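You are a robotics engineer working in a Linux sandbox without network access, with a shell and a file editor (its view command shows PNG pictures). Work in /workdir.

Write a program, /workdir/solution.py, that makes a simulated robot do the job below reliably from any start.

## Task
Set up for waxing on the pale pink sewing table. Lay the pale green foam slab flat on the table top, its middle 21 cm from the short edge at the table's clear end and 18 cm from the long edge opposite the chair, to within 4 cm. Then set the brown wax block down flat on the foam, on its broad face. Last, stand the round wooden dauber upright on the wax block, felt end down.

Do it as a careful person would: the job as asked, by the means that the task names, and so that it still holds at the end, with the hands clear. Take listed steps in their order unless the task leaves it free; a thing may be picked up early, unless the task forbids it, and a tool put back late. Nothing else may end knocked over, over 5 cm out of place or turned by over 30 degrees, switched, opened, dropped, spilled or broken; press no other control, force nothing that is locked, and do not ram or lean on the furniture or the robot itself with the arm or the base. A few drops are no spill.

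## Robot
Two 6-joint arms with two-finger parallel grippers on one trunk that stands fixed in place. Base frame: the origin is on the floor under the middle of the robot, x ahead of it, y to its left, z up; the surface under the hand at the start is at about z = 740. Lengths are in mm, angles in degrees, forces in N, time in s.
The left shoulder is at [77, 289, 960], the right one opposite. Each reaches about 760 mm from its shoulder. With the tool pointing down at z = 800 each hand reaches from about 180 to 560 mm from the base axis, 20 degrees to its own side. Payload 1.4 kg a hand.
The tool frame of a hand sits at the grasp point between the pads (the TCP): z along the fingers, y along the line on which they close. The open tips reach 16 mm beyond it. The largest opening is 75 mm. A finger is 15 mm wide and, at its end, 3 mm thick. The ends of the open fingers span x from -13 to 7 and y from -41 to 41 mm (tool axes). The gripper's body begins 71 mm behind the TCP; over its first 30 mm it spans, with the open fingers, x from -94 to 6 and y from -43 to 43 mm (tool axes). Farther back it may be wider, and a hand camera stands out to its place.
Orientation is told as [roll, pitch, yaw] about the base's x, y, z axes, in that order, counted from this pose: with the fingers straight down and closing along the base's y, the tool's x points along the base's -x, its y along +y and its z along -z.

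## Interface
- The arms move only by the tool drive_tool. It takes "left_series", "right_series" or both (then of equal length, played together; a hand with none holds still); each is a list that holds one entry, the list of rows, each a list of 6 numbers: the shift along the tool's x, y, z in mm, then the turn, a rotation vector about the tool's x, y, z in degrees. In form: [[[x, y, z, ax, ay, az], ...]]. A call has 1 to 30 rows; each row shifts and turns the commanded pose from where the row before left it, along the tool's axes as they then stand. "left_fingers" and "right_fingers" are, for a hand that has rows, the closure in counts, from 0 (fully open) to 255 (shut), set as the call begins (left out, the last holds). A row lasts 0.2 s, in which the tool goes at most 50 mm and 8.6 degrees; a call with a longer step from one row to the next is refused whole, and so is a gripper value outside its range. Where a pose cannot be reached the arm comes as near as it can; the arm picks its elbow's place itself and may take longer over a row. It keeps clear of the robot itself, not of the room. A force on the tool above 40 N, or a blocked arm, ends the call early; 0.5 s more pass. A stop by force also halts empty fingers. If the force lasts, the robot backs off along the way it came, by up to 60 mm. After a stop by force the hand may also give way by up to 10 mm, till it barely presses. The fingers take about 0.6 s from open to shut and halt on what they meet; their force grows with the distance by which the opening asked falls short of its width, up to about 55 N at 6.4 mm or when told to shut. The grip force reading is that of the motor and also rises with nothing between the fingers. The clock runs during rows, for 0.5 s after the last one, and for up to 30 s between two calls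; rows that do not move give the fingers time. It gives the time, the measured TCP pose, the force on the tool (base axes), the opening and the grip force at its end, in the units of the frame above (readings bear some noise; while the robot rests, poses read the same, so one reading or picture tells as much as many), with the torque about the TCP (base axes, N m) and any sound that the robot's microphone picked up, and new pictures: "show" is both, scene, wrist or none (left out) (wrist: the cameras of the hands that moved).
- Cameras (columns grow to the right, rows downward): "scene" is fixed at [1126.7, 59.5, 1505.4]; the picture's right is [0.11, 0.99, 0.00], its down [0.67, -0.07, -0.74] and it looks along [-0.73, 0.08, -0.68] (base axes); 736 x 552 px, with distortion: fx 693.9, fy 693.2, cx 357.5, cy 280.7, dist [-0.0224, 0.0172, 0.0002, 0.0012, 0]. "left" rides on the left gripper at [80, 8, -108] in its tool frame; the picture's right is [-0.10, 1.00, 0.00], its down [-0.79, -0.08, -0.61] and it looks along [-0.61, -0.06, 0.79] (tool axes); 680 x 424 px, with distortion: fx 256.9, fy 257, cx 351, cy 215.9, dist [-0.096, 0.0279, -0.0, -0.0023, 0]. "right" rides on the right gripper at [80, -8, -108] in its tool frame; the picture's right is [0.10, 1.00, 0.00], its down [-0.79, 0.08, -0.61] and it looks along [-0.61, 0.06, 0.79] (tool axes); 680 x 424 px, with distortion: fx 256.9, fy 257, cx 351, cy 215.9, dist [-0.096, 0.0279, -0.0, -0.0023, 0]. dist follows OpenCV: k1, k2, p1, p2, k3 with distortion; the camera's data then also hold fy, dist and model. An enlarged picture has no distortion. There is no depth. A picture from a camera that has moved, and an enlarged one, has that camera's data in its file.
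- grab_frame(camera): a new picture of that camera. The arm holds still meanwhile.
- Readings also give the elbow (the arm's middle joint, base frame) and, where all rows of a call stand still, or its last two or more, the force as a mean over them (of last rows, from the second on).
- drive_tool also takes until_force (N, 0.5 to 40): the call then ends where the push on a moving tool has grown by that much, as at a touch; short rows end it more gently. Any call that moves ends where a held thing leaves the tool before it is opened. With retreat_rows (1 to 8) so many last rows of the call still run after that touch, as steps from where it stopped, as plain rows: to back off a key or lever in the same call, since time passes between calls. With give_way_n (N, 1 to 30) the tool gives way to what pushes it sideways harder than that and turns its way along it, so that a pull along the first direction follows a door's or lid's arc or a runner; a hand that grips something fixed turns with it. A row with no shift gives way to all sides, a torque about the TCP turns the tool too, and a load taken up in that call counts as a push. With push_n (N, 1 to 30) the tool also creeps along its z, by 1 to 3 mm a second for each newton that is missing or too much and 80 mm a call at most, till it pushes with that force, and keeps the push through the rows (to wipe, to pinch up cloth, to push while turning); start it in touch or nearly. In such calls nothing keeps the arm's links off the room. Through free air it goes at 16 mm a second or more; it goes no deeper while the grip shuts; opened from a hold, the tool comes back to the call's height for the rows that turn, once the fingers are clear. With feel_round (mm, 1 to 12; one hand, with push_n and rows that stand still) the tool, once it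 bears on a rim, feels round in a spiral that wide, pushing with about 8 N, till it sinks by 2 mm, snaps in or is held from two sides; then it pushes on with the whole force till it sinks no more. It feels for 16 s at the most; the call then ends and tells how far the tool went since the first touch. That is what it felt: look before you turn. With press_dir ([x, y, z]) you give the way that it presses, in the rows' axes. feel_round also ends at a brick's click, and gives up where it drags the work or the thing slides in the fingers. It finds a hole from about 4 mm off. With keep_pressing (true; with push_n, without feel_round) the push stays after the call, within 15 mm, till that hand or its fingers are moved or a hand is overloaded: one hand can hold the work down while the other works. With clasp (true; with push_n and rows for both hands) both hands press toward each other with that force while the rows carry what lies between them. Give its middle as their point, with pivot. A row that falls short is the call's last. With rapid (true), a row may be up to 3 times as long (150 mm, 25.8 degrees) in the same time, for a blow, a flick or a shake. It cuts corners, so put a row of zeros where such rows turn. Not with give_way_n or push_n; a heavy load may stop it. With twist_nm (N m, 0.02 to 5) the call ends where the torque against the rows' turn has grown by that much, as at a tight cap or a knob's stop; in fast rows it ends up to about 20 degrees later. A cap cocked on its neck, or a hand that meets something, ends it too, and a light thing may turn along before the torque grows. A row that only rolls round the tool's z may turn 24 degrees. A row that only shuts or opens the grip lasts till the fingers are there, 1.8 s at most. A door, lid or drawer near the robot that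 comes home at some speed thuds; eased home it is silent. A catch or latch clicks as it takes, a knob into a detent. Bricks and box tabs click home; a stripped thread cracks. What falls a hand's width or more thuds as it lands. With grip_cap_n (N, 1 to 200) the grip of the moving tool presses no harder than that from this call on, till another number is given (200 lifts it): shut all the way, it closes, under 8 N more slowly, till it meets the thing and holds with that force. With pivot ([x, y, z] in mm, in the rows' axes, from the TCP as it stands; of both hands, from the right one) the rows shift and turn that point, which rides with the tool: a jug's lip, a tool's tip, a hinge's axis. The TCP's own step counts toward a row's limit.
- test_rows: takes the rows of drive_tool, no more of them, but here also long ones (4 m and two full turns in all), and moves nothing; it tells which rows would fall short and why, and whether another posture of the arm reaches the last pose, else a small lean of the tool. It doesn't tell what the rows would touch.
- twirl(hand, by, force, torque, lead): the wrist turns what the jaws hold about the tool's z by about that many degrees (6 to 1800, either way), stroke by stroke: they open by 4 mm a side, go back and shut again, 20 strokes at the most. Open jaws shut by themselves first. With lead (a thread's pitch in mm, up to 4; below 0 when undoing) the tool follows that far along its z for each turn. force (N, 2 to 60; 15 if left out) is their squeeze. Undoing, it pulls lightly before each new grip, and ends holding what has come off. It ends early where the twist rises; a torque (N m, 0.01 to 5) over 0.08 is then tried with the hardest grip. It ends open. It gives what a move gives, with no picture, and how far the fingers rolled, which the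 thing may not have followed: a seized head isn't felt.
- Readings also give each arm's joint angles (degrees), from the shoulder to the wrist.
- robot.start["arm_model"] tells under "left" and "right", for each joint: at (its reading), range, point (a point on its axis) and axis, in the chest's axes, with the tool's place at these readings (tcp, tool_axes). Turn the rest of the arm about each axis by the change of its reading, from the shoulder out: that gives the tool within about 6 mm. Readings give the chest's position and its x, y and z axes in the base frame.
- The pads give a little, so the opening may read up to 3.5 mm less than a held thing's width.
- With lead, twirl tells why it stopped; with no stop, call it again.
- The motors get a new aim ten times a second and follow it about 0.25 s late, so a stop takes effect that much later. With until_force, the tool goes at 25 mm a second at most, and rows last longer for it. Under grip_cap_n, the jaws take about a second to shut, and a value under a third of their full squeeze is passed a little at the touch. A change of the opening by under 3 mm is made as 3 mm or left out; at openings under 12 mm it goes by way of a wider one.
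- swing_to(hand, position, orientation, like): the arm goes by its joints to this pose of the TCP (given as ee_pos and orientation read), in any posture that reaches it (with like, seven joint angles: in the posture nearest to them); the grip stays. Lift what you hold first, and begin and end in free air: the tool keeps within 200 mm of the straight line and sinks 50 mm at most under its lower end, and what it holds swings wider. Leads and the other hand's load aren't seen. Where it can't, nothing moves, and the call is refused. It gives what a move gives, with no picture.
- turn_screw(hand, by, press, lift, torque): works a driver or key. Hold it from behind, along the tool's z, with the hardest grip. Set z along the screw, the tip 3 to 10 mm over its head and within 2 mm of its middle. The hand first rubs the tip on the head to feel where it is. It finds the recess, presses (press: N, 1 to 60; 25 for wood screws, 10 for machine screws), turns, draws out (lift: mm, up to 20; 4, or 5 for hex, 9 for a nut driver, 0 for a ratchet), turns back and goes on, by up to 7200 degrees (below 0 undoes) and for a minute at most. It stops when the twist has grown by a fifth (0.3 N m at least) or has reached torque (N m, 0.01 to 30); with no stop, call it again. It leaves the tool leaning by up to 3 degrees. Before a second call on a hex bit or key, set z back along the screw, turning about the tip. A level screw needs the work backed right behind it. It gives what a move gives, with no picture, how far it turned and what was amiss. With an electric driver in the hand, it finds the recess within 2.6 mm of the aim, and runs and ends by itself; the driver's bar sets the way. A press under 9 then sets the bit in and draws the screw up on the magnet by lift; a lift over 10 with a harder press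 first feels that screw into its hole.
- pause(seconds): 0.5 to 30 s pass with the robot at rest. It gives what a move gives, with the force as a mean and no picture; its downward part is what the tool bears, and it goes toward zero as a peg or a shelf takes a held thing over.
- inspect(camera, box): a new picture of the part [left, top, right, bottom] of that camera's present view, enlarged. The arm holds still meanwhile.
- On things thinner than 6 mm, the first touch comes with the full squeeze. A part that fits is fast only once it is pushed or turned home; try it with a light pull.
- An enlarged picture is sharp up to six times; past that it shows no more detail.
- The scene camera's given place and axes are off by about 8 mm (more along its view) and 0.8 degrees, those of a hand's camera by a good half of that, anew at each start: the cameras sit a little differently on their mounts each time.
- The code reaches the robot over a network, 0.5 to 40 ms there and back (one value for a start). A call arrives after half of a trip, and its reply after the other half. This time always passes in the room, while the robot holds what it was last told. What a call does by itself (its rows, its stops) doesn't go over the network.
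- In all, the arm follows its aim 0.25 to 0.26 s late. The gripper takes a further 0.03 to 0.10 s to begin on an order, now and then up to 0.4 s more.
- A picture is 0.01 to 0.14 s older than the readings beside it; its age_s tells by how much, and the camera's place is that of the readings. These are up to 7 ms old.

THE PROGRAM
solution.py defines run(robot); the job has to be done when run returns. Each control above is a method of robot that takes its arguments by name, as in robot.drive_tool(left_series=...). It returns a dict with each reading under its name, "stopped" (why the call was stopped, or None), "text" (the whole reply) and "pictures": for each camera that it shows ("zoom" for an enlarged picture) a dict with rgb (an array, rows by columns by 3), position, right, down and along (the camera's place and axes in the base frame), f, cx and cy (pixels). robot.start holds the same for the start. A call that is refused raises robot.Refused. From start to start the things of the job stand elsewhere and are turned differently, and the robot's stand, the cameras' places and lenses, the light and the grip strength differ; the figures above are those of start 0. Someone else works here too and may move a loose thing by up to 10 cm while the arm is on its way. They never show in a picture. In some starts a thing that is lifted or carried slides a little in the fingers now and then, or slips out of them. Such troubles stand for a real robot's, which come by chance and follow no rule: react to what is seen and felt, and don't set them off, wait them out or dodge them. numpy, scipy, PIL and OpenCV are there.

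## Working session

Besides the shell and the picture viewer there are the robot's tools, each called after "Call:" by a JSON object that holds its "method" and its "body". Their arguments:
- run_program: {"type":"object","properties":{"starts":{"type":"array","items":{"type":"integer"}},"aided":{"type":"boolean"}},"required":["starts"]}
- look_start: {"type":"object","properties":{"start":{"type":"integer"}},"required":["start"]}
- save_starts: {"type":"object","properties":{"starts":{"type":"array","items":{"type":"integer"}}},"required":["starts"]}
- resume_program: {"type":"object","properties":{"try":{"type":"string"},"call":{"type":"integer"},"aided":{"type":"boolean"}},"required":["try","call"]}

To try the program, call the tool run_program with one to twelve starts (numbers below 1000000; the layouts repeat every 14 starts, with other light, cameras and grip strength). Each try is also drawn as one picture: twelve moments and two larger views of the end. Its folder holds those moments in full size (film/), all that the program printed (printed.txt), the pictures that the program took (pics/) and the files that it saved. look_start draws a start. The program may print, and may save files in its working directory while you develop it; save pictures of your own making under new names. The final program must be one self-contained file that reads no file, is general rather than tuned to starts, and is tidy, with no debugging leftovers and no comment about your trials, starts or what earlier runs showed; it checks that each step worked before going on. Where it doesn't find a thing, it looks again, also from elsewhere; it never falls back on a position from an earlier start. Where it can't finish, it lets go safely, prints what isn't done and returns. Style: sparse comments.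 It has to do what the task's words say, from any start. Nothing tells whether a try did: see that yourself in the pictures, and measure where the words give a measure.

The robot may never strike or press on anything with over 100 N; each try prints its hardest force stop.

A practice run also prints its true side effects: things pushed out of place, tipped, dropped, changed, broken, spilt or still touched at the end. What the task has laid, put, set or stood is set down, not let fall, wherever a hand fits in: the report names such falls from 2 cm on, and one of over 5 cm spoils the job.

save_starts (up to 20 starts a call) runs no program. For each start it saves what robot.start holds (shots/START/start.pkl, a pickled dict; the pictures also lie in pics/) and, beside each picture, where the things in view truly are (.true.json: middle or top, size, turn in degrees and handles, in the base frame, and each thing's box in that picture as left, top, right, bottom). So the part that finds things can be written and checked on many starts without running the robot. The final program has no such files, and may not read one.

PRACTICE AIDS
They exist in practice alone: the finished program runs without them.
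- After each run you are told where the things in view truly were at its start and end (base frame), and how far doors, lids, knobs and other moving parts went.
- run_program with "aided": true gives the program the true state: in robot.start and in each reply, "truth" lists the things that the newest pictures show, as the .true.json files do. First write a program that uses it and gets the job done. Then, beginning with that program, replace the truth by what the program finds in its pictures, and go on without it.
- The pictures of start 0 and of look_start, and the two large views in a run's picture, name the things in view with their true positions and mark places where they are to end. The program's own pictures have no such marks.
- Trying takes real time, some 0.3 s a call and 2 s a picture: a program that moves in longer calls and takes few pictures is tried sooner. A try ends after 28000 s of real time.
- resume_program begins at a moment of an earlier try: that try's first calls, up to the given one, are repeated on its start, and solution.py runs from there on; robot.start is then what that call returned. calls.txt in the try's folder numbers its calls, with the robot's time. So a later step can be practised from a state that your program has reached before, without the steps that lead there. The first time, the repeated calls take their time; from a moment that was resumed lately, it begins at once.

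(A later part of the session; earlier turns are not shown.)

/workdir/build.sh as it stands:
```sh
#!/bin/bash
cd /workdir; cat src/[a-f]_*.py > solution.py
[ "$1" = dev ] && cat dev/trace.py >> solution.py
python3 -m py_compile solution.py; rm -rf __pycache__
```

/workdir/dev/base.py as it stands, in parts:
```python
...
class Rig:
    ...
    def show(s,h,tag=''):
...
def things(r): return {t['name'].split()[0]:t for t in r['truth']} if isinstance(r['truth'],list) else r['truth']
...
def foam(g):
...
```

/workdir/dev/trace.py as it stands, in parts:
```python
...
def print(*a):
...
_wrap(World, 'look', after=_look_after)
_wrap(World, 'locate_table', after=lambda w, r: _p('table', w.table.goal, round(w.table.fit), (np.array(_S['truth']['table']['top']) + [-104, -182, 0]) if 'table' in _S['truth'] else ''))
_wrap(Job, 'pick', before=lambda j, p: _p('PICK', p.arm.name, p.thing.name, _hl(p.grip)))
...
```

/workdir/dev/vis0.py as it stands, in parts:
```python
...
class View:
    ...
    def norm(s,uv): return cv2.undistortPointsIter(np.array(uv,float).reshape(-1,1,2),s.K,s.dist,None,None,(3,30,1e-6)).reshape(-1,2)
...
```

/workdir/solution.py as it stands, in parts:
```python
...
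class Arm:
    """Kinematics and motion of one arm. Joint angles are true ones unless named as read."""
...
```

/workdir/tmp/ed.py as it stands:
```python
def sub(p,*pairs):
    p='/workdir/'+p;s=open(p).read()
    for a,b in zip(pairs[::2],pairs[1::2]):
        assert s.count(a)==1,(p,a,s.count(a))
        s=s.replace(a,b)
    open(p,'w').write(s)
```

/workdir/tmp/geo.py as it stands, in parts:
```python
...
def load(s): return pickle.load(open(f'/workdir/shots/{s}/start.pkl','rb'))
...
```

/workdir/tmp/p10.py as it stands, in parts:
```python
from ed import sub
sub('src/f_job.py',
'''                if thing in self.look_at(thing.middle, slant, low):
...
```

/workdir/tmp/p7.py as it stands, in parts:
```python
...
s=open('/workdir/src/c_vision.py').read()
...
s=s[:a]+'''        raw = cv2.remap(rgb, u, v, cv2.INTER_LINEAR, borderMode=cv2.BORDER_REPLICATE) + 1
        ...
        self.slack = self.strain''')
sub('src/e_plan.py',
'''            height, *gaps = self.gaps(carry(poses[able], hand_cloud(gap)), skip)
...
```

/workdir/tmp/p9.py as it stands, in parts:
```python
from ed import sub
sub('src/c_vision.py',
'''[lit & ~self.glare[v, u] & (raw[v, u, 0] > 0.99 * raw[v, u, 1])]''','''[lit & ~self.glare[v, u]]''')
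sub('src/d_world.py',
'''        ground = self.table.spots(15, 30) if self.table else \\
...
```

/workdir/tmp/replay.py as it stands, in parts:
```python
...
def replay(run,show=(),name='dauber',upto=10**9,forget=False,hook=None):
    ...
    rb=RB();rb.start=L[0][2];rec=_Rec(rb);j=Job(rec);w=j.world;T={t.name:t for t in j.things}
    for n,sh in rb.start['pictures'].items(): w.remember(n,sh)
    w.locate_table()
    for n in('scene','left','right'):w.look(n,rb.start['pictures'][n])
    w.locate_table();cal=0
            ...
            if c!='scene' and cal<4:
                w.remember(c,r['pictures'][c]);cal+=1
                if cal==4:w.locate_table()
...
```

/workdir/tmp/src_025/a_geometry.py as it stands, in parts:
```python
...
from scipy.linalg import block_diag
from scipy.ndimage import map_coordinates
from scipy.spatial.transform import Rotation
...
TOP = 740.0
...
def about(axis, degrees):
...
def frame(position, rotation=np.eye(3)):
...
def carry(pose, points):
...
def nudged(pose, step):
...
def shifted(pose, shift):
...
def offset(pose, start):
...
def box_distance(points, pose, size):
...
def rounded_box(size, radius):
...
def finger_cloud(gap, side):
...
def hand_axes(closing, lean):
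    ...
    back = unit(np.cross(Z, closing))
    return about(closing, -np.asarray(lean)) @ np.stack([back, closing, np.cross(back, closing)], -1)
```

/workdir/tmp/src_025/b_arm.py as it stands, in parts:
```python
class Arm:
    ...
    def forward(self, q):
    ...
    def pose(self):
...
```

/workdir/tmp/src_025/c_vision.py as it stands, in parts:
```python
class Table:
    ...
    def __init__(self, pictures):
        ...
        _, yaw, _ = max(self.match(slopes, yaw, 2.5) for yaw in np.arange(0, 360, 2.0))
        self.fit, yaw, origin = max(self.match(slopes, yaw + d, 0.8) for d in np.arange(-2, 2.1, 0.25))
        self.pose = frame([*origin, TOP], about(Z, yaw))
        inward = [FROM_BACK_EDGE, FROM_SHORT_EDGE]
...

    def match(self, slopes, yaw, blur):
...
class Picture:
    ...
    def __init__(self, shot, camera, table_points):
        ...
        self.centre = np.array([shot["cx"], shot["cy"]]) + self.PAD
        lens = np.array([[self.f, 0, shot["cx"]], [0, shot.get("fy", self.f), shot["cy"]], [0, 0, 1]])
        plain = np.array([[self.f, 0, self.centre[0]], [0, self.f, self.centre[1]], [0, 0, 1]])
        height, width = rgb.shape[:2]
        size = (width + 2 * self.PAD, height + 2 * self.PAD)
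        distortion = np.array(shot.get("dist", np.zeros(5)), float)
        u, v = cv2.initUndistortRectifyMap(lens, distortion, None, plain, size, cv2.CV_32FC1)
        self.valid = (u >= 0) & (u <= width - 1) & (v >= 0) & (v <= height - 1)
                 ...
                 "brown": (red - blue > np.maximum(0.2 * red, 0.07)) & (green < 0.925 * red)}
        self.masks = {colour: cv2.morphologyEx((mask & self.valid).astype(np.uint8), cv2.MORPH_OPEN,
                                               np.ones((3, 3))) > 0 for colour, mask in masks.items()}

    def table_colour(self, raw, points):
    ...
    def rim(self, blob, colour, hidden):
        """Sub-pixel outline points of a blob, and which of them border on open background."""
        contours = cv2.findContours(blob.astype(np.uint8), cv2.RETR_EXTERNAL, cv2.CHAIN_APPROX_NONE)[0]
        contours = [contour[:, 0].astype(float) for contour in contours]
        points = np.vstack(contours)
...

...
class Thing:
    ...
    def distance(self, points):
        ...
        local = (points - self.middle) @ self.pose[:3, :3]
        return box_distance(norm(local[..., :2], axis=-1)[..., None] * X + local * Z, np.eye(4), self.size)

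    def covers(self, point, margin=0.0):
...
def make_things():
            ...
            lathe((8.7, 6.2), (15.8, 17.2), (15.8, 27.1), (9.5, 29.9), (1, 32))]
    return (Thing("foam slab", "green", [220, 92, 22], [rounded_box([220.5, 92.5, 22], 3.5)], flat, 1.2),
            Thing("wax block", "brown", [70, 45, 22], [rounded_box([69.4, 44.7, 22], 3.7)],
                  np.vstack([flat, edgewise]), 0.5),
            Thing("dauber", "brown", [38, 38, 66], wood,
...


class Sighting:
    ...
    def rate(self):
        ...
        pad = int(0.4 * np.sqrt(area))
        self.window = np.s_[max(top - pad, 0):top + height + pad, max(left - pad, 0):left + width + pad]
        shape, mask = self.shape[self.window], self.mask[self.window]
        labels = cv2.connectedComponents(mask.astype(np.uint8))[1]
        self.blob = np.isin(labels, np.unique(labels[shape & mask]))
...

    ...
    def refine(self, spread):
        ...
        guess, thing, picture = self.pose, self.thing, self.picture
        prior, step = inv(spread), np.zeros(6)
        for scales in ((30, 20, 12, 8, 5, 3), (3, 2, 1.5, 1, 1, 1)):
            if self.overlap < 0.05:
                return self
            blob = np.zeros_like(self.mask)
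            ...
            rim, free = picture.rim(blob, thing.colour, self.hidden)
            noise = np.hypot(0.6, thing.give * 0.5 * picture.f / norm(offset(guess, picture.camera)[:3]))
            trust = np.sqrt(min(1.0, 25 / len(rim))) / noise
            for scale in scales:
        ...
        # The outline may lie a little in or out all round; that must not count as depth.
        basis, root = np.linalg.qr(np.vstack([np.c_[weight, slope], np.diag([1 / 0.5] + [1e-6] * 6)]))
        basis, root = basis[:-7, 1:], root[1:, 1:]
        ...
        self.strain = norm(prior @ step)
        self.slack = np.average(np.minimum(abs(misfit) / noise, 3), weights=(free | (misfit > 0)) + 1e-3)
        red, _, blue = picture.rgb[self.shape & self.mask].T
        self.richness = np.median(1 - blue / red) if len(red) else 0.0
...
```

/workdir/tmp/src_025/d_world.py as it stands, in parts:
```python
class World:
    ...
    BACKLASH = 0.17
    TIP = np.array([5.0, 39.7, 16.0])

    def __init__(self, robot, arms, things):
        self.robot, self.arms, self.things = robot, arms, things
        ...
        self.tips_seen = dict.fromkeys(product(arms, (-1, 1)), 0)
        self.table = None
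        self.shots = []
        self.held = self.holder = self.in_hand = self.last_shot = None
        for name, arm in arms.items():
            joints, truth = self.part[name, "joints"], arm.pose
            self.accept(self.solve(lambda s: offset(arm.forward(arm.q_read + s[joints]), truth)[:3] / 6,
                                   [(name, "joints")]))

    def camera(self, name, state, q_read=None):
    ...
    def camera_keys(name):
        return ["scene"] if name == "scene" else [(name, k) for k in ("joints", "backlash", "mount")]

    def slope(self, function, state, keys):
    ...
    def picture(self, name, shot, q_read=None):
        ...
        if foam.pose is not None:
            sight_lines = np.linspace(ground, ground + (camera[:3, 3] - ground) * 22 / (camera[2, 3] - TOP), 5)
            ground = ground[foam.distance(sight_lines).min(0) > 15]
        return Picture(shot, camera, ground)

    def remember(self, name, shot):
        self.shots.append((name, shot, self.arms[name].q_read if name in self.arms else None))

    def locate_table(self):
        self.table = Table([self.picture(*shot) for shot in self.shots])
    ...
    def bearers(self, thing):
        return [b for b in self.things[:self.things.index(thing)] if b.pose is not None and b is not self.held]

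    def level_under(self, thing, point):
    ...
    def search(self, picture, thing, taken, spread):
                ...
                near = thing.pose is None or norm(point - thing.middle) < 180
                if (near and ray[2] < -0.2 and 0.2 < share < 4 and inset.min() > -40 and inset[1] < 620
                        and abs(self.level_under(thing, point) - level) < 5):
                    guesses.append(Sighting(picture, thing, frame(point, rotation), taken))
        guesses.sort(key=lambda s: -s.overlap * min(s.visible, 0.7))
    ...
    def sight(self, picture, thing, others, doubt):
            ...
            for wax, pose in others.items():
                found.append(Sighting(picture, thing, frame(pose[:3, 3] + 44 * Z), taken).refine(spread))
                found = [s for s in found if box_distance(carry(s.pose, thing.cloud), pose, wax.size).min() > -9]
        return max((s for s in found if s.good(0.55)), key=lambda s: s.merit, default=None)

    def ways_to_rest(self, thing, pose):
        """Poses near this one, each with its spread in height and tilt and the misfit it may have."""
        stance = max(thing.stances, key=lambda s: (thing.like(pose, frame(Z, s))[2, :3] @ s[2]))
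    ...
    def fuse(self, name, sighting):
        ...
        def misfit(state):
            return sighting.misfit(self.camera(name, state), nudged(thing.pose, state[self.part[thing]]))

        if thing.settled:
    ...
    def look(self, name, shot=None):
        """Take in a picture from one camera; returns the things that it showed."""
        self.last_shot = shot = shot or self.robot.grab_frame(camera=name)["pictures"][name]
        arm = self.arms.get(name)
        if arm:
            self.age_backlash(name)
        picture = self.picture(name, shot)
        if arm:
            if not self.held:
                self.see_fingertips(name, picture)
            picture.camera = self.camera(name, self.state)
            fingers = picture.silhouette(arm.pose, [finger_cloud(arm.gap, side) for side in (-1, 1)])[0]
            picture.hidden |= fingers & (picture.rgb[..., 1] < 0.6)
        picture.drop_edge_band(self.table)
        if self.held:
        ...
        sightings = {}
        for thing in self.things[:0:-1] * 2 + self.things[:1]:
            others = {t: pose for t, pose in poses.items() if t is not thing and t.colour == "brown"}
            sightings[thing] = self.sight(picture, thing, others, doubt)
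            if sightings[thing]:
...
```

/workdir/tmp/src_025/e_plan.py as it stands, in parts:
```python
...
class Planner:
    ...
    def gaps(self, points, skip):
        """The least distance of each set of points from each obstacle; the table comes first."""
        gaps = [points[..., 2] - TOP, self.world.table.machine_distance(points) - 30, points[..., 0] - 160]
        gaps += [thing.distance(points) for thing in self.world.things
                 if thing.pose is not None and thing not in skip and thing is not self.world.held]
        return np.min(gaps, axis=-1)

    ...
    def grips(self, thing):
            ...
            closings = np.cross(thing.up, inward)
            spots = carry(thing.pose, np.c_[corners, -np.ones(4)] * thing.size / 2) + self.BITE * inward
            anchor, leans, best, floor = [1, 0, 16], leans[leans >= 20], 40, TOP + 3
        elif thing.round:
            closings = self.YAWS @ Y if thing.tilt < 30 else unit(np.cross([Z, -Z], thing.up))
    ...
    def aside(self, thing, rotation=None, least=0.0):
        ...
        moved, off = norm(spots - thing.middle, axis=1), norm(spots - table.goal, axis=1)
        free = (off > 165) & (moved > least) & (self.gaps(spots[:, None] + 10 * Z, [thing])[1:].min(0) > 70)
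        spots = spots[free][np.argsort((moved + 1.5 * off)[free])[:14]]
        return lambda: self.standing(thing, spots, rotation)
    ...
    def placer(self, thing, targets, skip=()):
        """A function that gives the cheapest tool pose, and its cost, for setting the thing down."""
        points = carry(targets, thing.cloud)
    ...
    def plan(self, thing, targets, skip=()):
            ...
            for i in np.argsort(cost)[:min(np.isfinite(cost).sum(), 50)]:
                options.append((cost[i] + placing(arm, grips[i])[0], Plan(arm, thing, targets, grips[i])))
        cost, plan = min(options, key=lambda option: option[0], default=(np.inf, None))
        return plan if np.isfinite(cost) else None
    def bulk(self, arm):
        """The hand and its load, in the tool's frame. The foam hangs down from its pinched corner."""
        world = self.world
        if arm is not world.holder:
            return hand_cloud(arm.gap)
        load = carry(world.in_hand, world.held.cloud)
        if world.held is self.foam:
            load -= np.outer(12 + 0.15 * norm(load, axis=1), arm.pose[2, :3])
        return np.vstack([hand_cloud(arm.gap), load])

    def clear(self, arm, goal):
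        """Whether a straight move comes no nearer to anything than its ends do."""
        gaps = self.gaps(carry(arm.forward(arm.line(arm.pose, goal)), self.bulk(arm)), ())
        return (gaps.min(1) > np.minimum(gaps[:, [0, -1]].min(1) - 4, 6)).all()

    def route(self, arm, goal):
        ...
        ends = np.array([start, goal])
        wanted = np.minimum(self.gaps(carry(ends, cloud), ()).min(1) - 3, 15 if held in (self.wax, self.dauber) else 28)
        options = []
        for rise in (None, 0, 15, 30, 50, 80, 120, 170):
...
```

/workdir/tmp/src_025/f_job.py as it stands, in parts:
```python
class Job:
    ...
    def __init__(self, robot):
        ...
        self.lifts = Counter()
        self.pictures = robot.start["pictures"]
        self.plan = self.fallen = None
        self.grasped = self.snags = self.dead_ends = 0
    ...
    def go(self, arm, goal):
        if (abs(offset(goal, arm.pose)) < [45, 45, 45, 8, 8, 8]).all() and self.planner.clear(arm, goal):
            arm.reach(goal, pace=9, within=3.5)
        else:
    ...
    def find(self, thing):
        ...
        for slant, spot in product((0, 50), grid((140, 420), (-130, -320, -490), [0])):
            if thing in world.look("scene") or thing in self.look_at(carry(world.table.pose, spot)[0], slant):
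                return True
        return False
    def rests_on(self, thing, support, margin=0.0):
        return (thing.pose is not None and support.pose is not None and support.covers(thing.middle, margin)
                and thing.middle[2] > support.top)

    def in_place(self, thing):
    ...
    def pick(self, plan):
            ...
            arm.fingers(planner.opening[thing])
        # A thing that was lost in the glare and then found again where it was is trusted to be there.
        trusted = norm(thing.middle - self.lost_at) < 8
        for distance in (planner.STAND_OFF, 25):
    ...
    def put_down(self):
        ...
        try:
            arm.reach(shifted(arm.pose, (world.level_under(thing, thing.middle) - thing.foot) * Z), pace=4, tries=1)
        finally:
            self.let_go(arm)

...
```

```bash
cd /workdir/tmp && python3 - <<'E'
from ed import sub
sub('src/a_geometry.py','''    return about(closing, -np.asarray(lean)) @ np.stack([back, closing, np.cross(back, closing)], -1)
''','''    upright = np.stack([back, closing, np.cross(back, closing)], -1)
    return about(closing, -np.asarray(lean)) @ upright
''')
sub('src/c_vision.py','''        self.fit, yaw, origin = max(self.match(slopes, yaw + d, 0.8) for d in np.arange(-2, 2.1, 0.25))
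''','''        _, yaw, origin = max(self.match(slopes, yaw + d, 0.8) for d in np.arange(-2, 2.1, 0.25))
''','''        lens = np.array([[self.f, 0, shot["cx"]], [0, shot.get("fy", self.f), shot["cy"]], [0, 0, 1]])
''','''        lens = np.array([[self.f, 0, shot["cx"]], [0, shot["fy"], shot["cy"]], [0, 0, 1]])
''','''        distortion = np.array(shot.get("dist", np.zeros(5)), float)
''','''        distortion = np.array(shot["dist"], float)
''','''        self.masks = {colour: cv2.morphologyEx((mask & self.valid).astype(np.uint8), cv2.MORPH_OPEN,
                                               np.ones((3, 3))) > 0 for colour, mask in masks.items()}
''','''        self.masks = {colour: binary_opening(mask & self.valid, np.ones((3, 3)))
                      for colour, mask in masks.items()}
''','''        contours = cv2.findContours(blob.astype(np.uint8), cv2.RETR_EXTERNAL, cv2.CHAIN_APPROX_NONE)[0]
''','''        contours = cv2.findContours(np.uint8(blob), cv2.RETR_EXTERNAL, cv2.CHAIN_APPROX_NONE)[0]
''','''        return box_distance(norm(local[..., :2], axis=-1)[..., None] * X + local * Z, np.eye(4), self.size)
''','''        profile = norm(local[..., :2], axis=-1)[..., None] * X + local * Z
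        return box_distance(profile, np.eye(4), self.size)
''','''    return (Thing("foam slab", "green", [220, 92, 22], [rounded_box([220.5, 92.5, 22], 3.5)], flat, 1.2),
''','''    return (Thing("foam slab", "green", [220, 92, 22], [rounded_box([220.5, 92.5, 22], 3.5)],
                  flat, 1.2),
''','''        self.window = np.s_[max(top - pad, 0):top + height + pad, max(left - pad, 0):left + width + pad]
''','''        self.window = np.s_[max(top - pad, 0):top + height + pad,
                            max(left - pad, 0):left + width + pad]
''','''        prior, step = inv(spread), np.zeros(6)
''','''        prior, step = inv(spread), np.zeros(6)
        distance = norm(offset(guess, picture.camera)[:3])
        noise = np.hypot(0.6, thing.give * 0.5 * picture.f / distance)
''','''            noise = np.hypot(0.6, thing.give * 0.5 * picture.f / norm(offset(guess, picture.camera)[:3]))
''','','''np.diag([1 / 0.5] + [1e-6] * 6)''','''np.diag([2] + [1e-6] * 6)''',
'''        self.slack = np.average(np.minimum(abs(misfit) / noise, 3), weights=(free | (misfit > 0)) + 1e-3)
''','''        telling = free | (misfit > 0)
        self.slack = np.average(np.minimum(abs(misfit) / noise, 3), weights=telling + 1e-3)
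''')
sub('src/a_geometry.py','import map_coordinates','import binary_opening, map_coordinates')
sub('src/d_world.py','''        self.table = None
        self.shots = []
        self.held = self.holder = self.in_hand = self.last_shot = None
        for name, arm in arms.items():
            joints, truth = self.part[name, "joints"], arm.pose
            self.accept(self.solve(lambda s: offset(arm.forward(arm.q_read + s[joints]), truth)[:3] / 6,
                                   [(name, "joints")]))
''','''        self.held = self.holder = self.in_hand = self.table = None
        for name in arms:
            self.trust_reading(name)
        self.shots = [(name, shot, self.last_q.get(name))
                      for name, shot in robot.start["pictures"].items()]
        self.locate_table()

    def trust_reading(self, name):
        """Whatever the joints' errors, the fingertips are within millimetres of their reading."""
        arm, part, read = self.arms[name], self.part[name, "joints"], self.arms[name].pose
        self.accept(self.solve(lambda s: offset(arm.forward(arm.q_read + s[part]), read)[:3] / 6,
                               [(name, "joints")]))
''','''        return ["scene"] if name == "scene" else [(name, k) for k in ("joints", "backlash", "mount")]
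''','''        return [name] if name == "scene" else [(name, k) for k in ("joints", "backlash", "mount")]
''','''            sight_lines = np.linspace(ground, ground + (camera[:3, 3] - ground) * 22 / (camera[2, 3] - TOP), 5)
            ground = ground[foam.distance(sight_lines).min(0) > 15]
''','''            toward_eye = (camera[:3, 3] - ground) * foam.size[2] / (camera[2, 3] - TOP)
            ground = ground[foam.distance(np.linspace(ground, ground + toward_eye, 5)).min(0) > 15]
''','''    def remember(self, name, shot):
        self.shots.append((name, shot, self.arms[name].q_read if name in self.arms else None))

''','','''        return [b for b in self.things[:self.things.index(thing)] if b.pose is not None and b is not self.held]
''','''        lower = self.things[:self.things.index(thing)]
        return [other for other in lower if other.pose is not None and other is not self.held]
''','''                if (near and ray[2] < -0.2 and 0.2 < share < 4 and inset.min() > -40 and inset[1] < 620
                        and abs(self.level_under(thing, point) - level) < 5):
''','''                on_table = ray[2] < -0.2 and inset.min() > -40 and inset[1] < 620
                if (near and on_table and 0.2 < share < 4
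                        and abs(self.level_under(thing, point) - level) < 5):
''','''                found.append(Sighting(picture, thing, frame(pose[:3, 3] + 44 * Z), taken).refine(spread))
                found = [s for s in found if box_distance(carry(s.pose, thing.cloud), pose, wax.size).min() > -9]
''','''                on_wax = frame(pose[:3, 3] + (wax.size + thing.size) * Z / 2)
                found.append(Sighting(picture, thing, on_wax, taken).refine(spread))
                found = [s for s in found
                         if box_distance(carry(s.pose, thing.cloud), pose, wax.size).min() > -9]
''','''"""Poses near this one, each with its spread in height and tilt and the misfit it may have."""''',
'''"""Resting poses near this one, each with its spread and the misfit that it may have."""''',
'''            return sighting.misfit(self.camera(name, state), nudged(thing.pose, state[self.part[thing]]))
''','''            moved = nudged(thing.pose, state[self.part[thing]])
            return sighting.misfit(self.camera(name, state), moved)
''','''        self.last_shot = shot = shot or self.robot.grab_frame(camera=name)["pictures"][name]
        arm = self.arms.get(name)
''','''        arm = self.arms.get(name)
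        if shot is None:
            shot = self.robot.grab_frame(camera=name)["pictures"][name]
            if arm and len(self.shots) < self.TABLE_SHOTS:
                self.shots.append((name, shot, arm.q_read))
''','''            fingers = picture.silhouette(arm.pose, [finger_cloud(arm.gap, side) for side in (-1, 1)])[0]
            picture.hidden |= fingers & (picture.rgb[..., 1] < 0.6)
''','''            fingers = [finger_cloud(arm.gap, side) for side in (-1, 1)]
            picture.hidden |= picture.silhouette(arm.pose, fingers)[0] & (picture.rgb[..., 1] < 0.6)
''','''        for thing in self.things[:0:-1] * 2 + self.things[:1]:
            others = {t: pose for t, pose in poses.items() if t is not thing and t.colour == "brown"}
''','''        foam, wax, dauber = self.things
        for thing in (dauber, wax, dauber, wax, foam):
            others = {t: pose for t, pose in poses.items() if t not in (thing, foam)}
''','''    TIP = np.array([5.0, 39.7, 16.0])
''','''    TIP = np.array([5.0, 39.7, 16.0])
    TABLE_SHOTS = 7
''')
sub('src/e_plan.py','''        gaps = [points[..., 2] - TOP, self.world.table.machine_distance(points) - 30, points[..., 0] - 160]
        gaps += [thing.distance(points) for thing in self.world.things
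                 if thing.pose is not None and thing not in skip and thing is not self.world.held]
''','''        world = self.world
        table, trunk = points[..., 2] - TOP, points[..., 0] - 160
        gaps = [table, world.table.machine_distance(points) - 30, trunk]
        gaps += [thing.distance(points) for thing in world.things
                 if thing.pose is not None and thing not in skip and thing is not world.held]
''','''            spots = carry(thing.pose, np.c_[corners, -np.ones(4)] * thing.size / 2) + self.BITE * inward
''','''            spots = carry(thing.pose, np.c_[corners, -np.ones(4)] * thing.size / 2)
            spots += self.BITE * inward
''','''        free = (off > 165) & (moved > least) & (self.gaps(spots[:, None] + 10 * Z, [thing])[1:].min(0) > 70)
''','''        space = self.gaps(spots[:, None] + 10 * Z, [thing])[1:].min(0)
        free = (off > 165) & (moved > least) & (space > 70)
''','''"""A function that gives the cheapest tool pose, and its cost, for setting the thing down."""''',
'''"""A function that gives the least cost of setting the thing down, and the tool's pose."""''',
'''                options.append((cost[i] + placing(arm, grips[i])[0], Plan(arm, thing, targets, grips[i])))
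''','''                total = cost[i] + placing(arm, grips[i])[0]
                options.append((total, Plan(arm, thing, targets, grips[i])))
''','''"""The hand and its load, in the tool's frame. The foam hangs down from its pinched corner."""''',
'''"""The hand and its load, in the tool's frame. The foam droops from its pinched corner."""''',
'''        wanted = np.minimum(self.gaps(carry(ends, cloud), ()).min(1) - 3, 15 if held in (self.wax, self.dauber) else 28)
''','''        berth = 15 if held in (self.wax, self.dauber) else 28
        wanted = np.minimum(self.gaps(carry(ends, cloud), ()).min(1) - 3, berth)
''')
sub('src/f_job.py','''        self.pictures = robot.start["pictures"]
''','','''        if (abs(offset(goal, arm.pose)) < [45, 45, 45, 8, 8, 8]).all() and self.planner.clear(arm, goal):
''','''        near = (abs(offset(goal, arm.pose)) < [45, 45, 45, 8, 8, 8]).all()
        if near and self.planner.clear(arm, goal):
''','''        world = self.world
        for name, shot in self.pictures.items():
            world.remember(name, shot)
        world.locate_table()
        for name in ("scene", *self.arms):
            world.look(name, self.pictures[name])
        world.locate_table()
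        middle = np.mean([world.table.goal] + [t.middle for t in self.things if t.pose is not None], axis=0)
        for arm, slant in product(list(self.arms.values())[::-1], (-30, 30)):
            self.look_at(middle, slant, arm=arm)
            world.remember(arm.name, world.last_shot)
        world.locate_table()
''','''        """Look at the same things with every camera, so that their errors show."""
        world = self.world
        for name in ("scene", *self.arms):
            world.look(name, world.robot.start["pictures"][name])
        world.locate_table()
        places = [world.table.goal] + [t.middle for t in self.things if t.pose is not None]
        for name, slant in product(("right", "left"), (-30, 30)):
            self.look_at(np.mean(places, axis=0), slant, arm=self.arms[name])
        world.locate_table()
''','''            if thing in world.look("scene") or thing in self.look_at(carry(world.table.pose, spot)[0], slant):
''','''            point = carry(world.table.pose, spot)[0]
            if thing in world.look("scene") or thing in self.look_at(point, slant):
''','''        return (thing.pose is not None and support.pose is not None and support.covers(thing.middle, margin)
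                and thing.middle[2] > support.top)
''','''        return (thing.pose is not None and support.pose is not None
                and support.covers(thing.middle, margin) and thing.middle[2] > support.top)
''','''        # A thing that was lost in the glare and then found again where it was is trusted to be there.
''','''        # A thing lost from sight up close, then found again in the same place, is really there.
''','''        try:
            arm.reach(shifted(arm.pose, (world.level_under(thing, thing.middle) - thing.foot) * Z), pace=4, tries=1)
''','''        height = thing.foot - world.level_under(thing, thing.middle)
        try:
            arm.reach(shifted(arm.pose, -height * Z), pace=4, tries=1)
''')
sub('dev/trace.py','round(w.table.fit), ','')
sub('tmp/replay.py','''    for n,sh in rb.start['pictures'].items(): w.remember(n,sh)
    w.locate_table()
''','',"w.remember(c,r['pictures'][c]);cal+=1","w.shots.append((c,r['pictures'][c],j.arms[c].q_read));cal+=1")
E
cd ..; awk 'length>100{print FILENAME":"FNR": "$0}' src/*.py; ./build.sh dev; cd tmp;  python3 reg.py 016_start{42,47,48,55}; grep -E 'start(42|47|48|55)' reg2.txt; python3 -c "
import pickle;L=pickle.load(open('/workdir/runs/025_start56/log.pkl','rb'))
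print([(k,list(v)) for k,v in L[0][2]['pictures'].items()]); print([list(p) for l in L[1:12] if l[0]=='grab_frame' for p in l[2]['pictures'].values()][-2:])"
```

```text
016_start42 fh 21/23 fs 14/14 wh 19/26 ws 14/14 dh 24/26 ds 14/14 | rel 0.6 p95 1.1 worst [(2, 36, 'f'), (2, 36, 'w')] 16s
016_start47 fh 25/31 fs 1/19 wh 30/34 ws 12/17 dh 28/34 ds 17/19 | rel 3.3 p95 8.7 worst [(9, 63, 'd'), (9, 63, 'w')] 21s
016_start48 fh 19/31 fs 20/20 wh 24/38 ws 22/22 dh 28/38 ds 22/22 | rel 3.3 p95 6.3 worst [(7, 117, 'd'), (7, 120, 'd')] 19s
016_start55 fh 21/40 fs 1/36 wh 32/43 ws 4/38 dh 41/43 ds 37/38 | rel 0.9 p95 1.7 worst [(2, 139, 'w'), (2, 11, 'f')] 29s
016_start42 fh 21/23 fs 14/14 wh 19/26 ws 14/14 dh 24/26 ds 14/14 | rel 0.6 p95 1.1 worst [(2, 36, 'f'), (2, 36, 'w')] 22s
016_start47 fh 25/31 fs 1/19 wh 30/34 ws 12/17 dh 28/34 ds 17/19 | rel 3.3 p95 8.7 worst [(9, 63, 'd'), (9, 63, 'w')] 30s
016_start48 fh 19/31 fs 20/20 wh 24/38 ws 22/22 dh 28/38 ds 22/22 | rel 3.3 p95 6.3 worst [(7, 117, 'd'), (7, 120, 'd')] 25s
016_start55 fh 21/40 fs 1/36 wh 32/43 ws 4/38 dh 41/43 ds 37/38 | rel 0.9 p95 1.7 worst [(2, 139, 'w'), (2, 11, 'f')] 41s
[('scene', ['position', 'right', 'down', 'along', 'f', 'cx', 'cy', 'fy', 'dist', 'model', 'age_s', 'rgb']), ('right', ['position', 'right', 'down', 'along', 'f', 'cx', 'cy', 'fy', 'dist', 'model', 'age_s', 'rgb']), ('left', ['position', 'right', 'down', 'along', 'f', 'cx', 'cy', 'fy', 'dist', 'model', 'age_s', 'rgb'])]
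[['position', 'right', 'down', 'along', 'f', 'cx', 'cy', 'fy', 'dist', 'model', 'age_s', 'rgb'], ['position', 'right', 'down', 'along', 'f', 'cx', 'cy', 'fy', 'dist', 'model', 'age_s', 'rgb']]
```

```bash
cd /workdir/tmp && python3 - <<'E'
from ed import sub
sub('src/c_vision.py','''        lens = np.array([[self.f, 0, shot["cx"]], [0, shot["fy"], shot["cy"]], [0, 0, 1]])
''','''        fy = shot.get("fy", self.f)
        lens = np.array([[self.f, 0, shot["cx"]], [0, fy, shot["cy"]], [0, 0, 1]])
''','np.array(shot["dist"], float)','np.array(shot.get("dist", np.zeros(5)), float)')
E
cd .. && ./build.sh && python3 - <<'E'
import pickle
exec(open('solution.py').read())
class R:pass
M=[]
for s in range(40):
    r=R();r.start=pickle.load(open(f'shots/{s}/start.pkl','rb'))
    M.append([Arm(r,n).mount[:3,3] for n in('left','right')])
    assert all('fy' in p for p in r.start['pictures'].values())
M=np.array(M);print(M.min(0).round(),M.max(0).round())
E
grep -n '#\|print' solution.py; wc solution.py
```

```text
[[  79.    7. -109.]
 [  78.   -9. -108.]] [[  81.    9. -108.]
 [  81.   -7. -106.]]
21:# The table's clear end in the table's own frame: back edge (opposite the chair), short edge,
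22:# chair-side edge. The sewing machine stands on the other end.
231:        # More than a little sag means that the arm was held back; that will not last.
336:        # Where the table would be overexposed, it is white instead of pink.
589:        # The outline may lie a little in or out all round; that must not count as depth.
605:            # Standing on the wax, little but the knob shows against another colour.
941:            # The foam gives way, so a finger may brush it if nothing else will do.
951:            # Too wide for the jaws anywhere but across a corner.
1077:        # The point is kept in the upper part of the picture, clear of the fingers.
1188:            # Standing on a narrow face: lean it past its balance and let it settle.
1223:        # A thing lost from sight up close, then found again in the same place, is really there.
1238:            # The foam squeezes out under the fingers unless their tips are right on the table.
1327:                # A last look at it all from the side, with the hands clear.
1348:            print("Setback:", setback)
1362:        print("Not in place: " + ", ".join(undone) if undone else "Done.")
 1366  7438 64783 solution.py
```

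Call:
{"method": "run_program", "body": {"starts": [68,69,1000,1001,1002,1003,1004,1005,1006,1007,1008,1009]}}

```text
start 68: the program ran to its end; ended at 181 s after 103 calls; force stops 0; side effects: none; picture: runs/026_start68/film.png
truly, at the start (base frame, mm): foam block middle [638.0, -8.0, 751.0]; second sewing table top top [488.0, 262.0, 740.0], turned -135.0 degrees; leather wax block middle [452.0, -64.0, 751.0], turned -123.0 degrees; felt dauber middle [430.0, -171.0, 773.0], turned 12.0 degrees
truly, at the end (base frame, mm): foam block middle [382.0, 75.0, 751.0]; second sewing table top top [488.0, 262.0, 740.0], turned -135.0 degrees; leather wax block middle [381.0, 74.0, 772.0], turned -125.0 degrees; felt dauber middle [378.0, 78.0, 816.0], turned 15.0 degrees
Setback: stopped in row 7 (right hand): the held thing left the tool; the commanded pose is now the measured one
Done.

start 69: the program ran to its end; ended at 157 s after 87 calls; force stops 0; side effects: none; picture: runs/026_start69/film.png
truly, at the start (base frame, mm): foam block middle [673.0, 28.0, 751.0]; second sewing table top top [523.0, 297.0, 740.0], turned -135.0 degrees; leather wax block middle [443.0, -132.0, 751.0], turned 60.0 degrees; felt dauber middle [589.0, -194.0, 773.0], turned 122.0 degrees
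truly, at the end (base frame, mm): foam block middle [418.0, 113.0, 751.0]; second sewing table top top [523.0, 297.0, 740.0], turned -135.0 degrees; leather wax block middle [419.0, 114.0, 772.0], turned 61.0 degrees; felt dauber middle [417.0, 114.0, 816.0], turned 122.0 degrees
Done.

start 1000: the program ran to its end; ended at 180 s after 98 calls; force stops 0; side effects: none; picture: runs/026_start1000/film.png
truly, at the start (base frame, mm): foam block middle [673.0, 28.0, 751.0]; second sewing table top top [523.0, 297.0, 740.0], turned -135.0 degrees; leather wax block middle [479.0, -114.0, 751.0], turned 134.0 degrees; felt dauber middle [637.0, -156.0, 773.0], turned 75.0 degrees
truly, at the end (base frame, mm): foam block middle [413.0, 110.0, 751.0]; second sewing table top top [523.0, 297.0, 740.0], turned -135.0 degrees; leather wax block middle [414.0, 107.0, 772.0], turned 118.0 degrees; felt dauber middle [415.0, 110.0, 816.0], turned 74.0 degrees
Setback: the wax block has been moved
Done.

start 1001: the program ran to its end; ended at 180 s after 102 calls; force stops 0; side effects: none; picture: runs/026_start1001/film.png
truly, at the start (base frame, mm): foam block middle [638.0, -8.0, 751.0]; second sewing table top top [488.0, 262.0, 740.0], turned -135.0 degrees; leather wax block middle [404.0, -165.0, 751.0], turned -58.0 degrees; felt dauber middle [591.0, -168.0, 773.0], turned 54.0 degrees
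truly, at the end (base frame, mm): foam block middle [382.0, 75.0, 751.0]; second sewing table top top [488.0, 262.0, 740.0], turned -135.0 degrees; leather wax block middle [383.0, 75.0, 772.0], turned -57.0 degrees; felt dauber middle [382.0, 77.0, 816.0], turned 59.0 degrees
Setback: stopped in row 9 (right hand): the held thing left the tool; the commanded pose is now the measured one
Done.

start 1002: the program ran to its end; ended at 178 s after 97 calls; force stops 0; side effects: none; picture: runs/026_start1002/film.png
truly, at the start (base frame, mm): foam block middle [638.0, 63.0, 751.0]; second sewing table top top [488.0, 332.0, 740.0], turned -135.0 degrees; leather wax block middle [462.0, -32.0, 751.0], turned 133.0 degrees; felt dauber middle [583.0, -171.0, 773.0], turned 148.0 degrees
truly, at the end (base frame, mm): foam block middle [378.0, 147.0, 751.0]; second sewing table top top [488.0, 332.0, 740.0], turned -135.0 degrees; leather wax block middle [377.0, 148.0, 772.0], turned 135.0 degrees; felt dauber middle [380.0, 152.0, 816.0], turned 145.0 degrees
Setback: the wax block has been moved
Done.

start 1003: the program ran to its end; ended at 247 s after 145 calls; force stops 0; side effects: none; picture: runs/026_start1003/film.png
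truly, at the start (base frame, mm): foam block middle [638.0, -8.0, 751.0]; second sewing table top top [488.0, 262.0, 740.0], turned -135.0 degrees; leather wax block middle [431.0, -145.0, 751.0], turned -7.0 degrees; felt dauber middle [564.0, -201.0, 773.0], turned 107.0 degrees
truly, at the end (base frame, mm): foam block middle [384.0, 105.0, 751.0]; second sewing table top top [488.0, 262.0, 740.0], turned -135.0 degrees; leather wax block middle [384.0, 103.0, 772.0], turned -8.0 degrees; felt dauber middle [382.0, 104.0, 816.0], turned 104.0 degrees
Setback: stopped in row 7 (right hand): the held thing left the tool; the commanded pose is now the measured one
Setback: stopped in row 11 (right hand): the held thing left the tool; the commanded pose is now the measured one
Setback: stopped in row 11 (right hand): the held thing left the tool; the commanded pose is now the measured one
Done.

start 1004: the program ran to its end; ended at 191 s after 111 calls; force stops 0; side effects: none; picture: runs/026_start1004/film.png
truly, at the start (base frame, mm): foam block middle [673.0, 28.0, 751.0]; second sewing table top top [523.0, 297.0, 740.0], turned -135.0 degrees; leather wax block middle [414.0, -31.0, 751.0], turned 100.0 degrees; felt dauber middle [525.0, -200.0, 773.0], turned -77.0 degrees
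truly, at the end (base frame, mm): foam block middle [419.0, 108.0, 751.0]; second sewing table top top [523.0, 297.0, 740.0], turned -135.0 degrees; leather wax block middle [416.0, 107.0, 772.0], turned 97.0 degrees; felt dauber middle [415.0, 108.0, 816.0], turned -77.0 degrees
Setback: there is no room for the dauber
Setback: there is no room for the dauber
Setback: there is no room for the dauber
Done.

start 1005: the program ran to its end; ended at 183 s after 97 calls; force stops 0; side effects: none; picture: runs/026_start1005/film.png
truly, at the start (base frame, mm): foam block middle [638.0, -8.0, 751.0]; second sewing table top top [488.0, 262.0, 740.0], turned -135.0 degrees; leather wax block middle [482.0, -82.0, 751.0], turned 59.0 degrees; felt dauber middle [520.0, -242.0, 773.0], turned -67.0 degrees
truly, at the end (base frame, mm): foam block middle [381.0, 78.0, 751.0]; second sewing table top top [488.0, 262.0, 740.0], turned -135.0 degrees; leather wax block middle [382.0, 76.0, 772.0], turned 149.0 degrees; felt dauber middle [381.0, 78.0, 816.0], turned -62.0 degrees
Done.

start 1006: the program ran to its end; ended at 166 s after 92 calls; force stops 0; side effects: none; picture: runs/026_start1006/film.png
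truly, at the start (base frame, mm): foam block middle [638.0, -8.0, 751.0]; second sewing table top top [488.0, 262.0, 740.0], turned -135.0 degrees; leather wax block middle [452.0, -64.0, 751.0], turned -123.0 degrees; felt dauber middle [430.0, -171.0, 773.0], turned 12.0 degrees
truly, at the end (base frame, mm): foam block middle [378.0, 76.0, 751.0]; second sewing table top top [488.0, 262.0, 740.0], turned -135.0 degrees; leather wax block middle [376.0, 76.0, 772.0], turned -123.0 degrees; felt dauber middle [377.0, 79.0, 816.0], turned 14.0 degrees
Done.

start 1007: the program ran to its end; ended at 155 s after 87 calls; force stops 0; side effects: none; picture: runs/026_start1007/film.png
truly, at the start (base frame, mm): foam block middle [673.0, 28.0, 751.0]; second sewing table top top [523.0, 297.0, 740.0], turned -135.0 degrees; leather wax block middle [443.0, -132.0, 751.0], turned 60.0 degrees; felt dauber middle [589.0, -194.0, 773.0], turned 122.0 degrees
truly, at the end (base frame, mm): foam block middle [418.0, 112.0, 751.0]; second sewing table top top [523.0, 297.0, 740.0], turned -135.0 degrees; leather wax block middle [415.0, 113.0, 772.0], turned 61.0 degrees; felt dauber middle [413.0, 111.0, 816.0], turned 123.0 degrees
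Done.

start 1008: the program ran to its end; ended at 161 s after 92 calls; force stops 0; side effects: none; picture: runs/026_start1008/film.png
truly, at the start (base frame, mm): foam block middle [673.0, -43.0, 751.0]; second sewing table top top [523.0, 226.0, 740.0], turned -135.0 degrees; leather wax block middle [313.0, -39.0, 751.0], turned -144.0 degrees; felt dauber middle [545.0, -159.0, 773.0], turned 63.0 degrees
truly, at the end (base frame, mm): foam block middle [417.0, 37.0, 751.0]; second sewing table top top [523.0, 226.0, 740.0], turned -135.0 degrees; leather wax block middle [419.0, 37.0, 772.0], turned -145.0 degrees; felt dauber middle [418.0, 38.0, 816.0], turned 68.0 degrees
Setback: the dauber has been moved
Done.

start 1009: the program ran to its end; ended at 166 s after 91 calls; force stops 0; side effects: none; picture: runs/026_start1009/film.png
truly, at the start (base frame, mm): foam block middle [673.0, 28.0, 751.0]; second sewing table top top [523.0, 297.0, 740.0], turned -135.0 degrees; leather wax block middle [495.0, -92.0, 751.0], turned 37.0 degrees; felt dauber middle [559.0, -209.0, 773.0], turned -84.0 degrees
truly, at the end (base frame, mm): foam block middle [414.0, 113.0, 751.0]; second sewing table top top [523.0, 297.0, 740.0], turned -135.0 degrees; leather wax block middle [414.0, 113.0, 772.0], turned 37.0 degrees; felt dauber middle [412.0, 114.0, 816.0], turned -84.0 degrees
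Done.
```

View /workdir/runs/026_start1003/film.png

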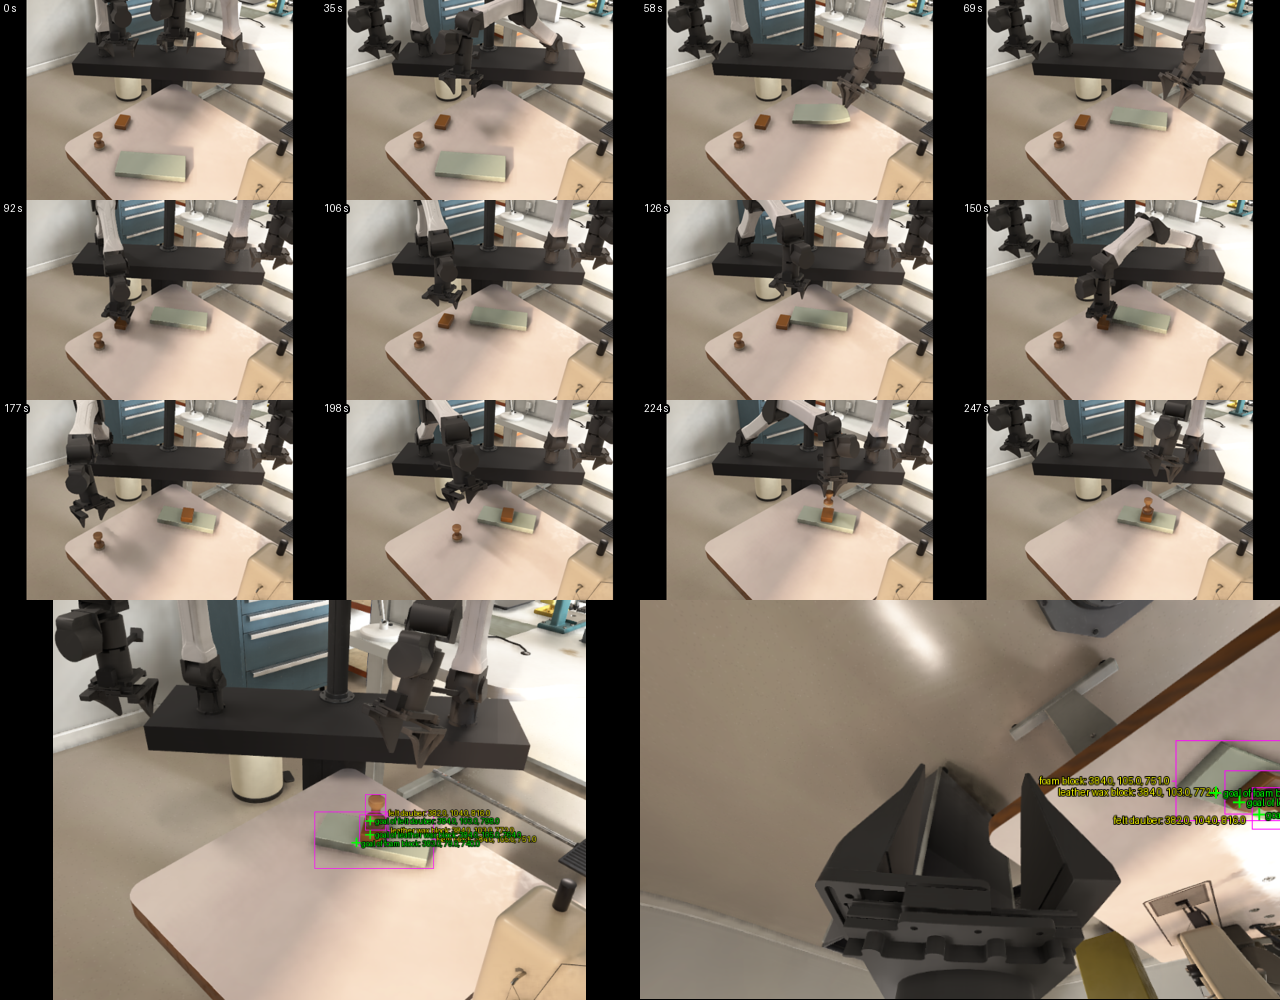

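```bash
cd /workdir && cp solution.py tmp/solution_026.py && ./build.sh dev
```

```text
(no output)
```

Call:
{"method": "run_program", "body": {"starts": [1003,1004], "aided": true}}

```text
start 1003: the program ran to its end; ended at 159 s after 90 calls; force stops 0; side effects: none; picture: runs/027_start1003/film.png
truly, at the start (base frame, mm): foam block middle [638.0, -8.0, 751.0]; second sewing table top top [488.0, 262.0, 740.0], turned -135.0 degrees; leather wax block middle [431.0, -145.0, 751.0], turned -7.0 degrees; felt dauber middle [564.0, -201.0, 773.0], turned 107.0 degrees
truly, at the end (base frame, mm): foam block middle [383.0, 71.0, 751.0]; second sewing table top top [488.0, 262.0, 740.0], turned -135.0 degrees; leather wax block middle [383.0, 71.0, 772.0], turned -8.0 degrees; felt dauber middle [381.0, 72.0, 816.0], turned 106.0 degrees
90 Done.

start 1004: the program ran to its end; ended at 194 s after 112 calls; force stops 0; side effects: wax dauber tipped; picture: runs/027_start1004/film.png
truly, at the start (base frame, mm): foam block middle [673.0, 28.0, 751.0]; second sewing table top top [523.0, 297.0, 740.0], turned -135.0 degrees; leather wax block middle [414.0, -31.0, 751.0], turned 100.0 degrees; felt dauber middle [525.0, -200.0, 773.0], turned -77.0 degrees
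truly, at the end (base frame, mm): foam block middle [418.0, 111.0, 751.0]; second sewing table top top [523.0, 297.0, 740.0], turned -135.0 degrees; leather wax block middle [417.0, 111.0, 772.0], turned 99.0 degrees; felt dauber middle [569.0, -34.0, 758.0], turned -35.0 degrees
26    STOP stopped in row 9 (left hand): the held thing left the tool; the commanded pose is now the measured one
26 Setback: stopped in row 9 (left hand): the held thing left the tool; the commanded pose is now the measured one
83 Setback: the dauber has been moved
99    STOP stopped in row 11 (right hand): the held thing left the tool; the commanded pose is now the measured one
99 Setback: stopped in row 11 (right hand): the held thing left the tool; the commanded pose is now the measured one
105 Setback: no way to get at the dauber
108 Setback: no way to get at the dauber
111 Setback: no way to get at the dauber
112 Not in place: dauber
```

```bash
cd /workdir && awk '$1>=92' runs/027_start1004/trace.txt | cut -c1-170 | head -40; cat tmp/t3.py | head -30
```

```text
   STOP stopped in row 9 (left hand): the held thing left the tool; the commanded pose is now the measured one
Setback: stopped in row 9 (left hand): the held thing left the tool; the commanded pose is now the measured one
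Setback: the dauber has been moved
 93 164.0 reach right [ 608. -172.  791.] h30 l25 miss [-2.3 -0.4 -1.7 -0.2  0.3 -0.1] F [0.7, 0.1, 0.6]
 94 164.0 look r f [ 0 11  0]/ t0 | w [ 1 11  1]/0 t0 | D [ 8 16  0]/0 t0
 95 165.9 reach right [ 609. -171.  791.] h30 l25 miss [ 0.2  0.1 -0.6 -0.1  0.   0.1] F [-1.6, -0.4, 0.6]
 96 169.2 fingers right (0, 25) 32.0 21.7
 97 171.5 reach right [ 610. -171.  810.] h30 l25 miss [-2.6 -0.5 -7.6 -0.2  0.7  0. ] F [1.9, 0.9, -2.8]
 98 171.5 look r f [ 0 11  0]/ t0 | w [ 1 11  1]/0 t0 | D*[12 18  1]/1 t1 | ih [ 0.6  0.  18.4] [ 35.  22. -91.]
 98 171.5 release [412. 119. 834.] h30 l24
   STOP stopped in row 11 (right hand): the held thing left the tool; the commanded pose is now the measured one
Setback: stopped in row 11 (right hand): the held thing left the tool; the commanded pose is now the measured one
100 176.4 fingers right (62.0,) 62.4 0.1
102 179.5 look r f [ 0 11  0]/ t0 | W [ 1 12  1]/0 t0 | d [-8 -6 15]/94 t1
103 179.5 look s F [ 0 11  0]/ t0 | W [ 1 12  1]/0 t0 | D [ 4 16 -1]/94 t93
104 183.6 travel right [501. -18. 907.] h-1 l20 miss [-0.5 -0.7 -2.5 -0.2  0.7 -0. ]
105 183.6 look r f [ 0 12  0]/ t0 | w [ 2 12  1]/0 t0 | d [ 4 16 -1]/94 t93
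Setback: no way to get at the dauber
106 183.6 look s F [ 0 12  0]/ t0 | W [ 2 12  1]/0 t0 | D [ 4 16 -1]/94 t93
107 188.7 travel right [537. -81. 907.] h59 l20 miss [ 0.1  0.6  2.  -0.1 -0.3  0.1]
108 188.7 look r F [ 1 13  0]/ t0 | W [ 3 13  1]/0 t0 | d [ 6 17 -1]/94 t93
Setback: no way to get at the dauber
109 188.7 look s F [ 1 13  0]/ t0 | W [ 3 13  1]/0 t0 | D [ 6 17 -1]/94 t93
110 193.7 travel right [502. -17. 907.] h-1 l20 miss [ 0.3 -0.9  5.1  0.6 -0.9  0.1]
111 193.7 look r f [ 1 13  0]/ t0 | w [ 3 13  1]/0 t0 | D [ 6 18  0]/94 t93
Setback: no way to get at the dauber
112 193.7 look s F [ 1 13  0]/ t0 | W [ 3 13  1]/0 t0 | D [ 6 18  0]/94 t93
Not in place: dauber
import sys,pickle,time,json
exec(open('/workdir/solution.py').read())
class RB: pass
def truth_job(s):
    st=pickle.load(open(f'/workdir/shots/{s}/start.pkl','rb'));rb=RB();rb.start=st;j=Job(rb);w=j.world
    for n,sh in st['pictures'].items(): w.remember(n,sh)
    w.locate_table()
    for n in('scene','left','right'):w.look(n,st['pictures'][n])
    w.locate_table()
    return j
if __name__=='__main__':
  for s in map(int,sys.argv[1:]):
    j=truth_job(s);P=j.planner
    for k in range(6):
        th=next((t for t in j.things if not j.in_place(t)),None)
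        if not th:break
        t0=time.time();p=j.next_plan(th)
        if not p: print('  NO PLAN',th.name);break
        g=p.targets();c,pose=P.placer(p.thing,g)(p.arm,p.grip)
        print('  >>',s,p.thing.name,p.arm.name,_hl(p.grip),'->',_hl(pose),'cost %.1f %.1f'%(P.strain(p.arm,p.grip[None],P.opening[p.thing],[p.thing])[0],c),'%.1fs'%(time.time()-t0))
        p.thing.pose=pose@inv(p.grip)@p.thing.pose
```

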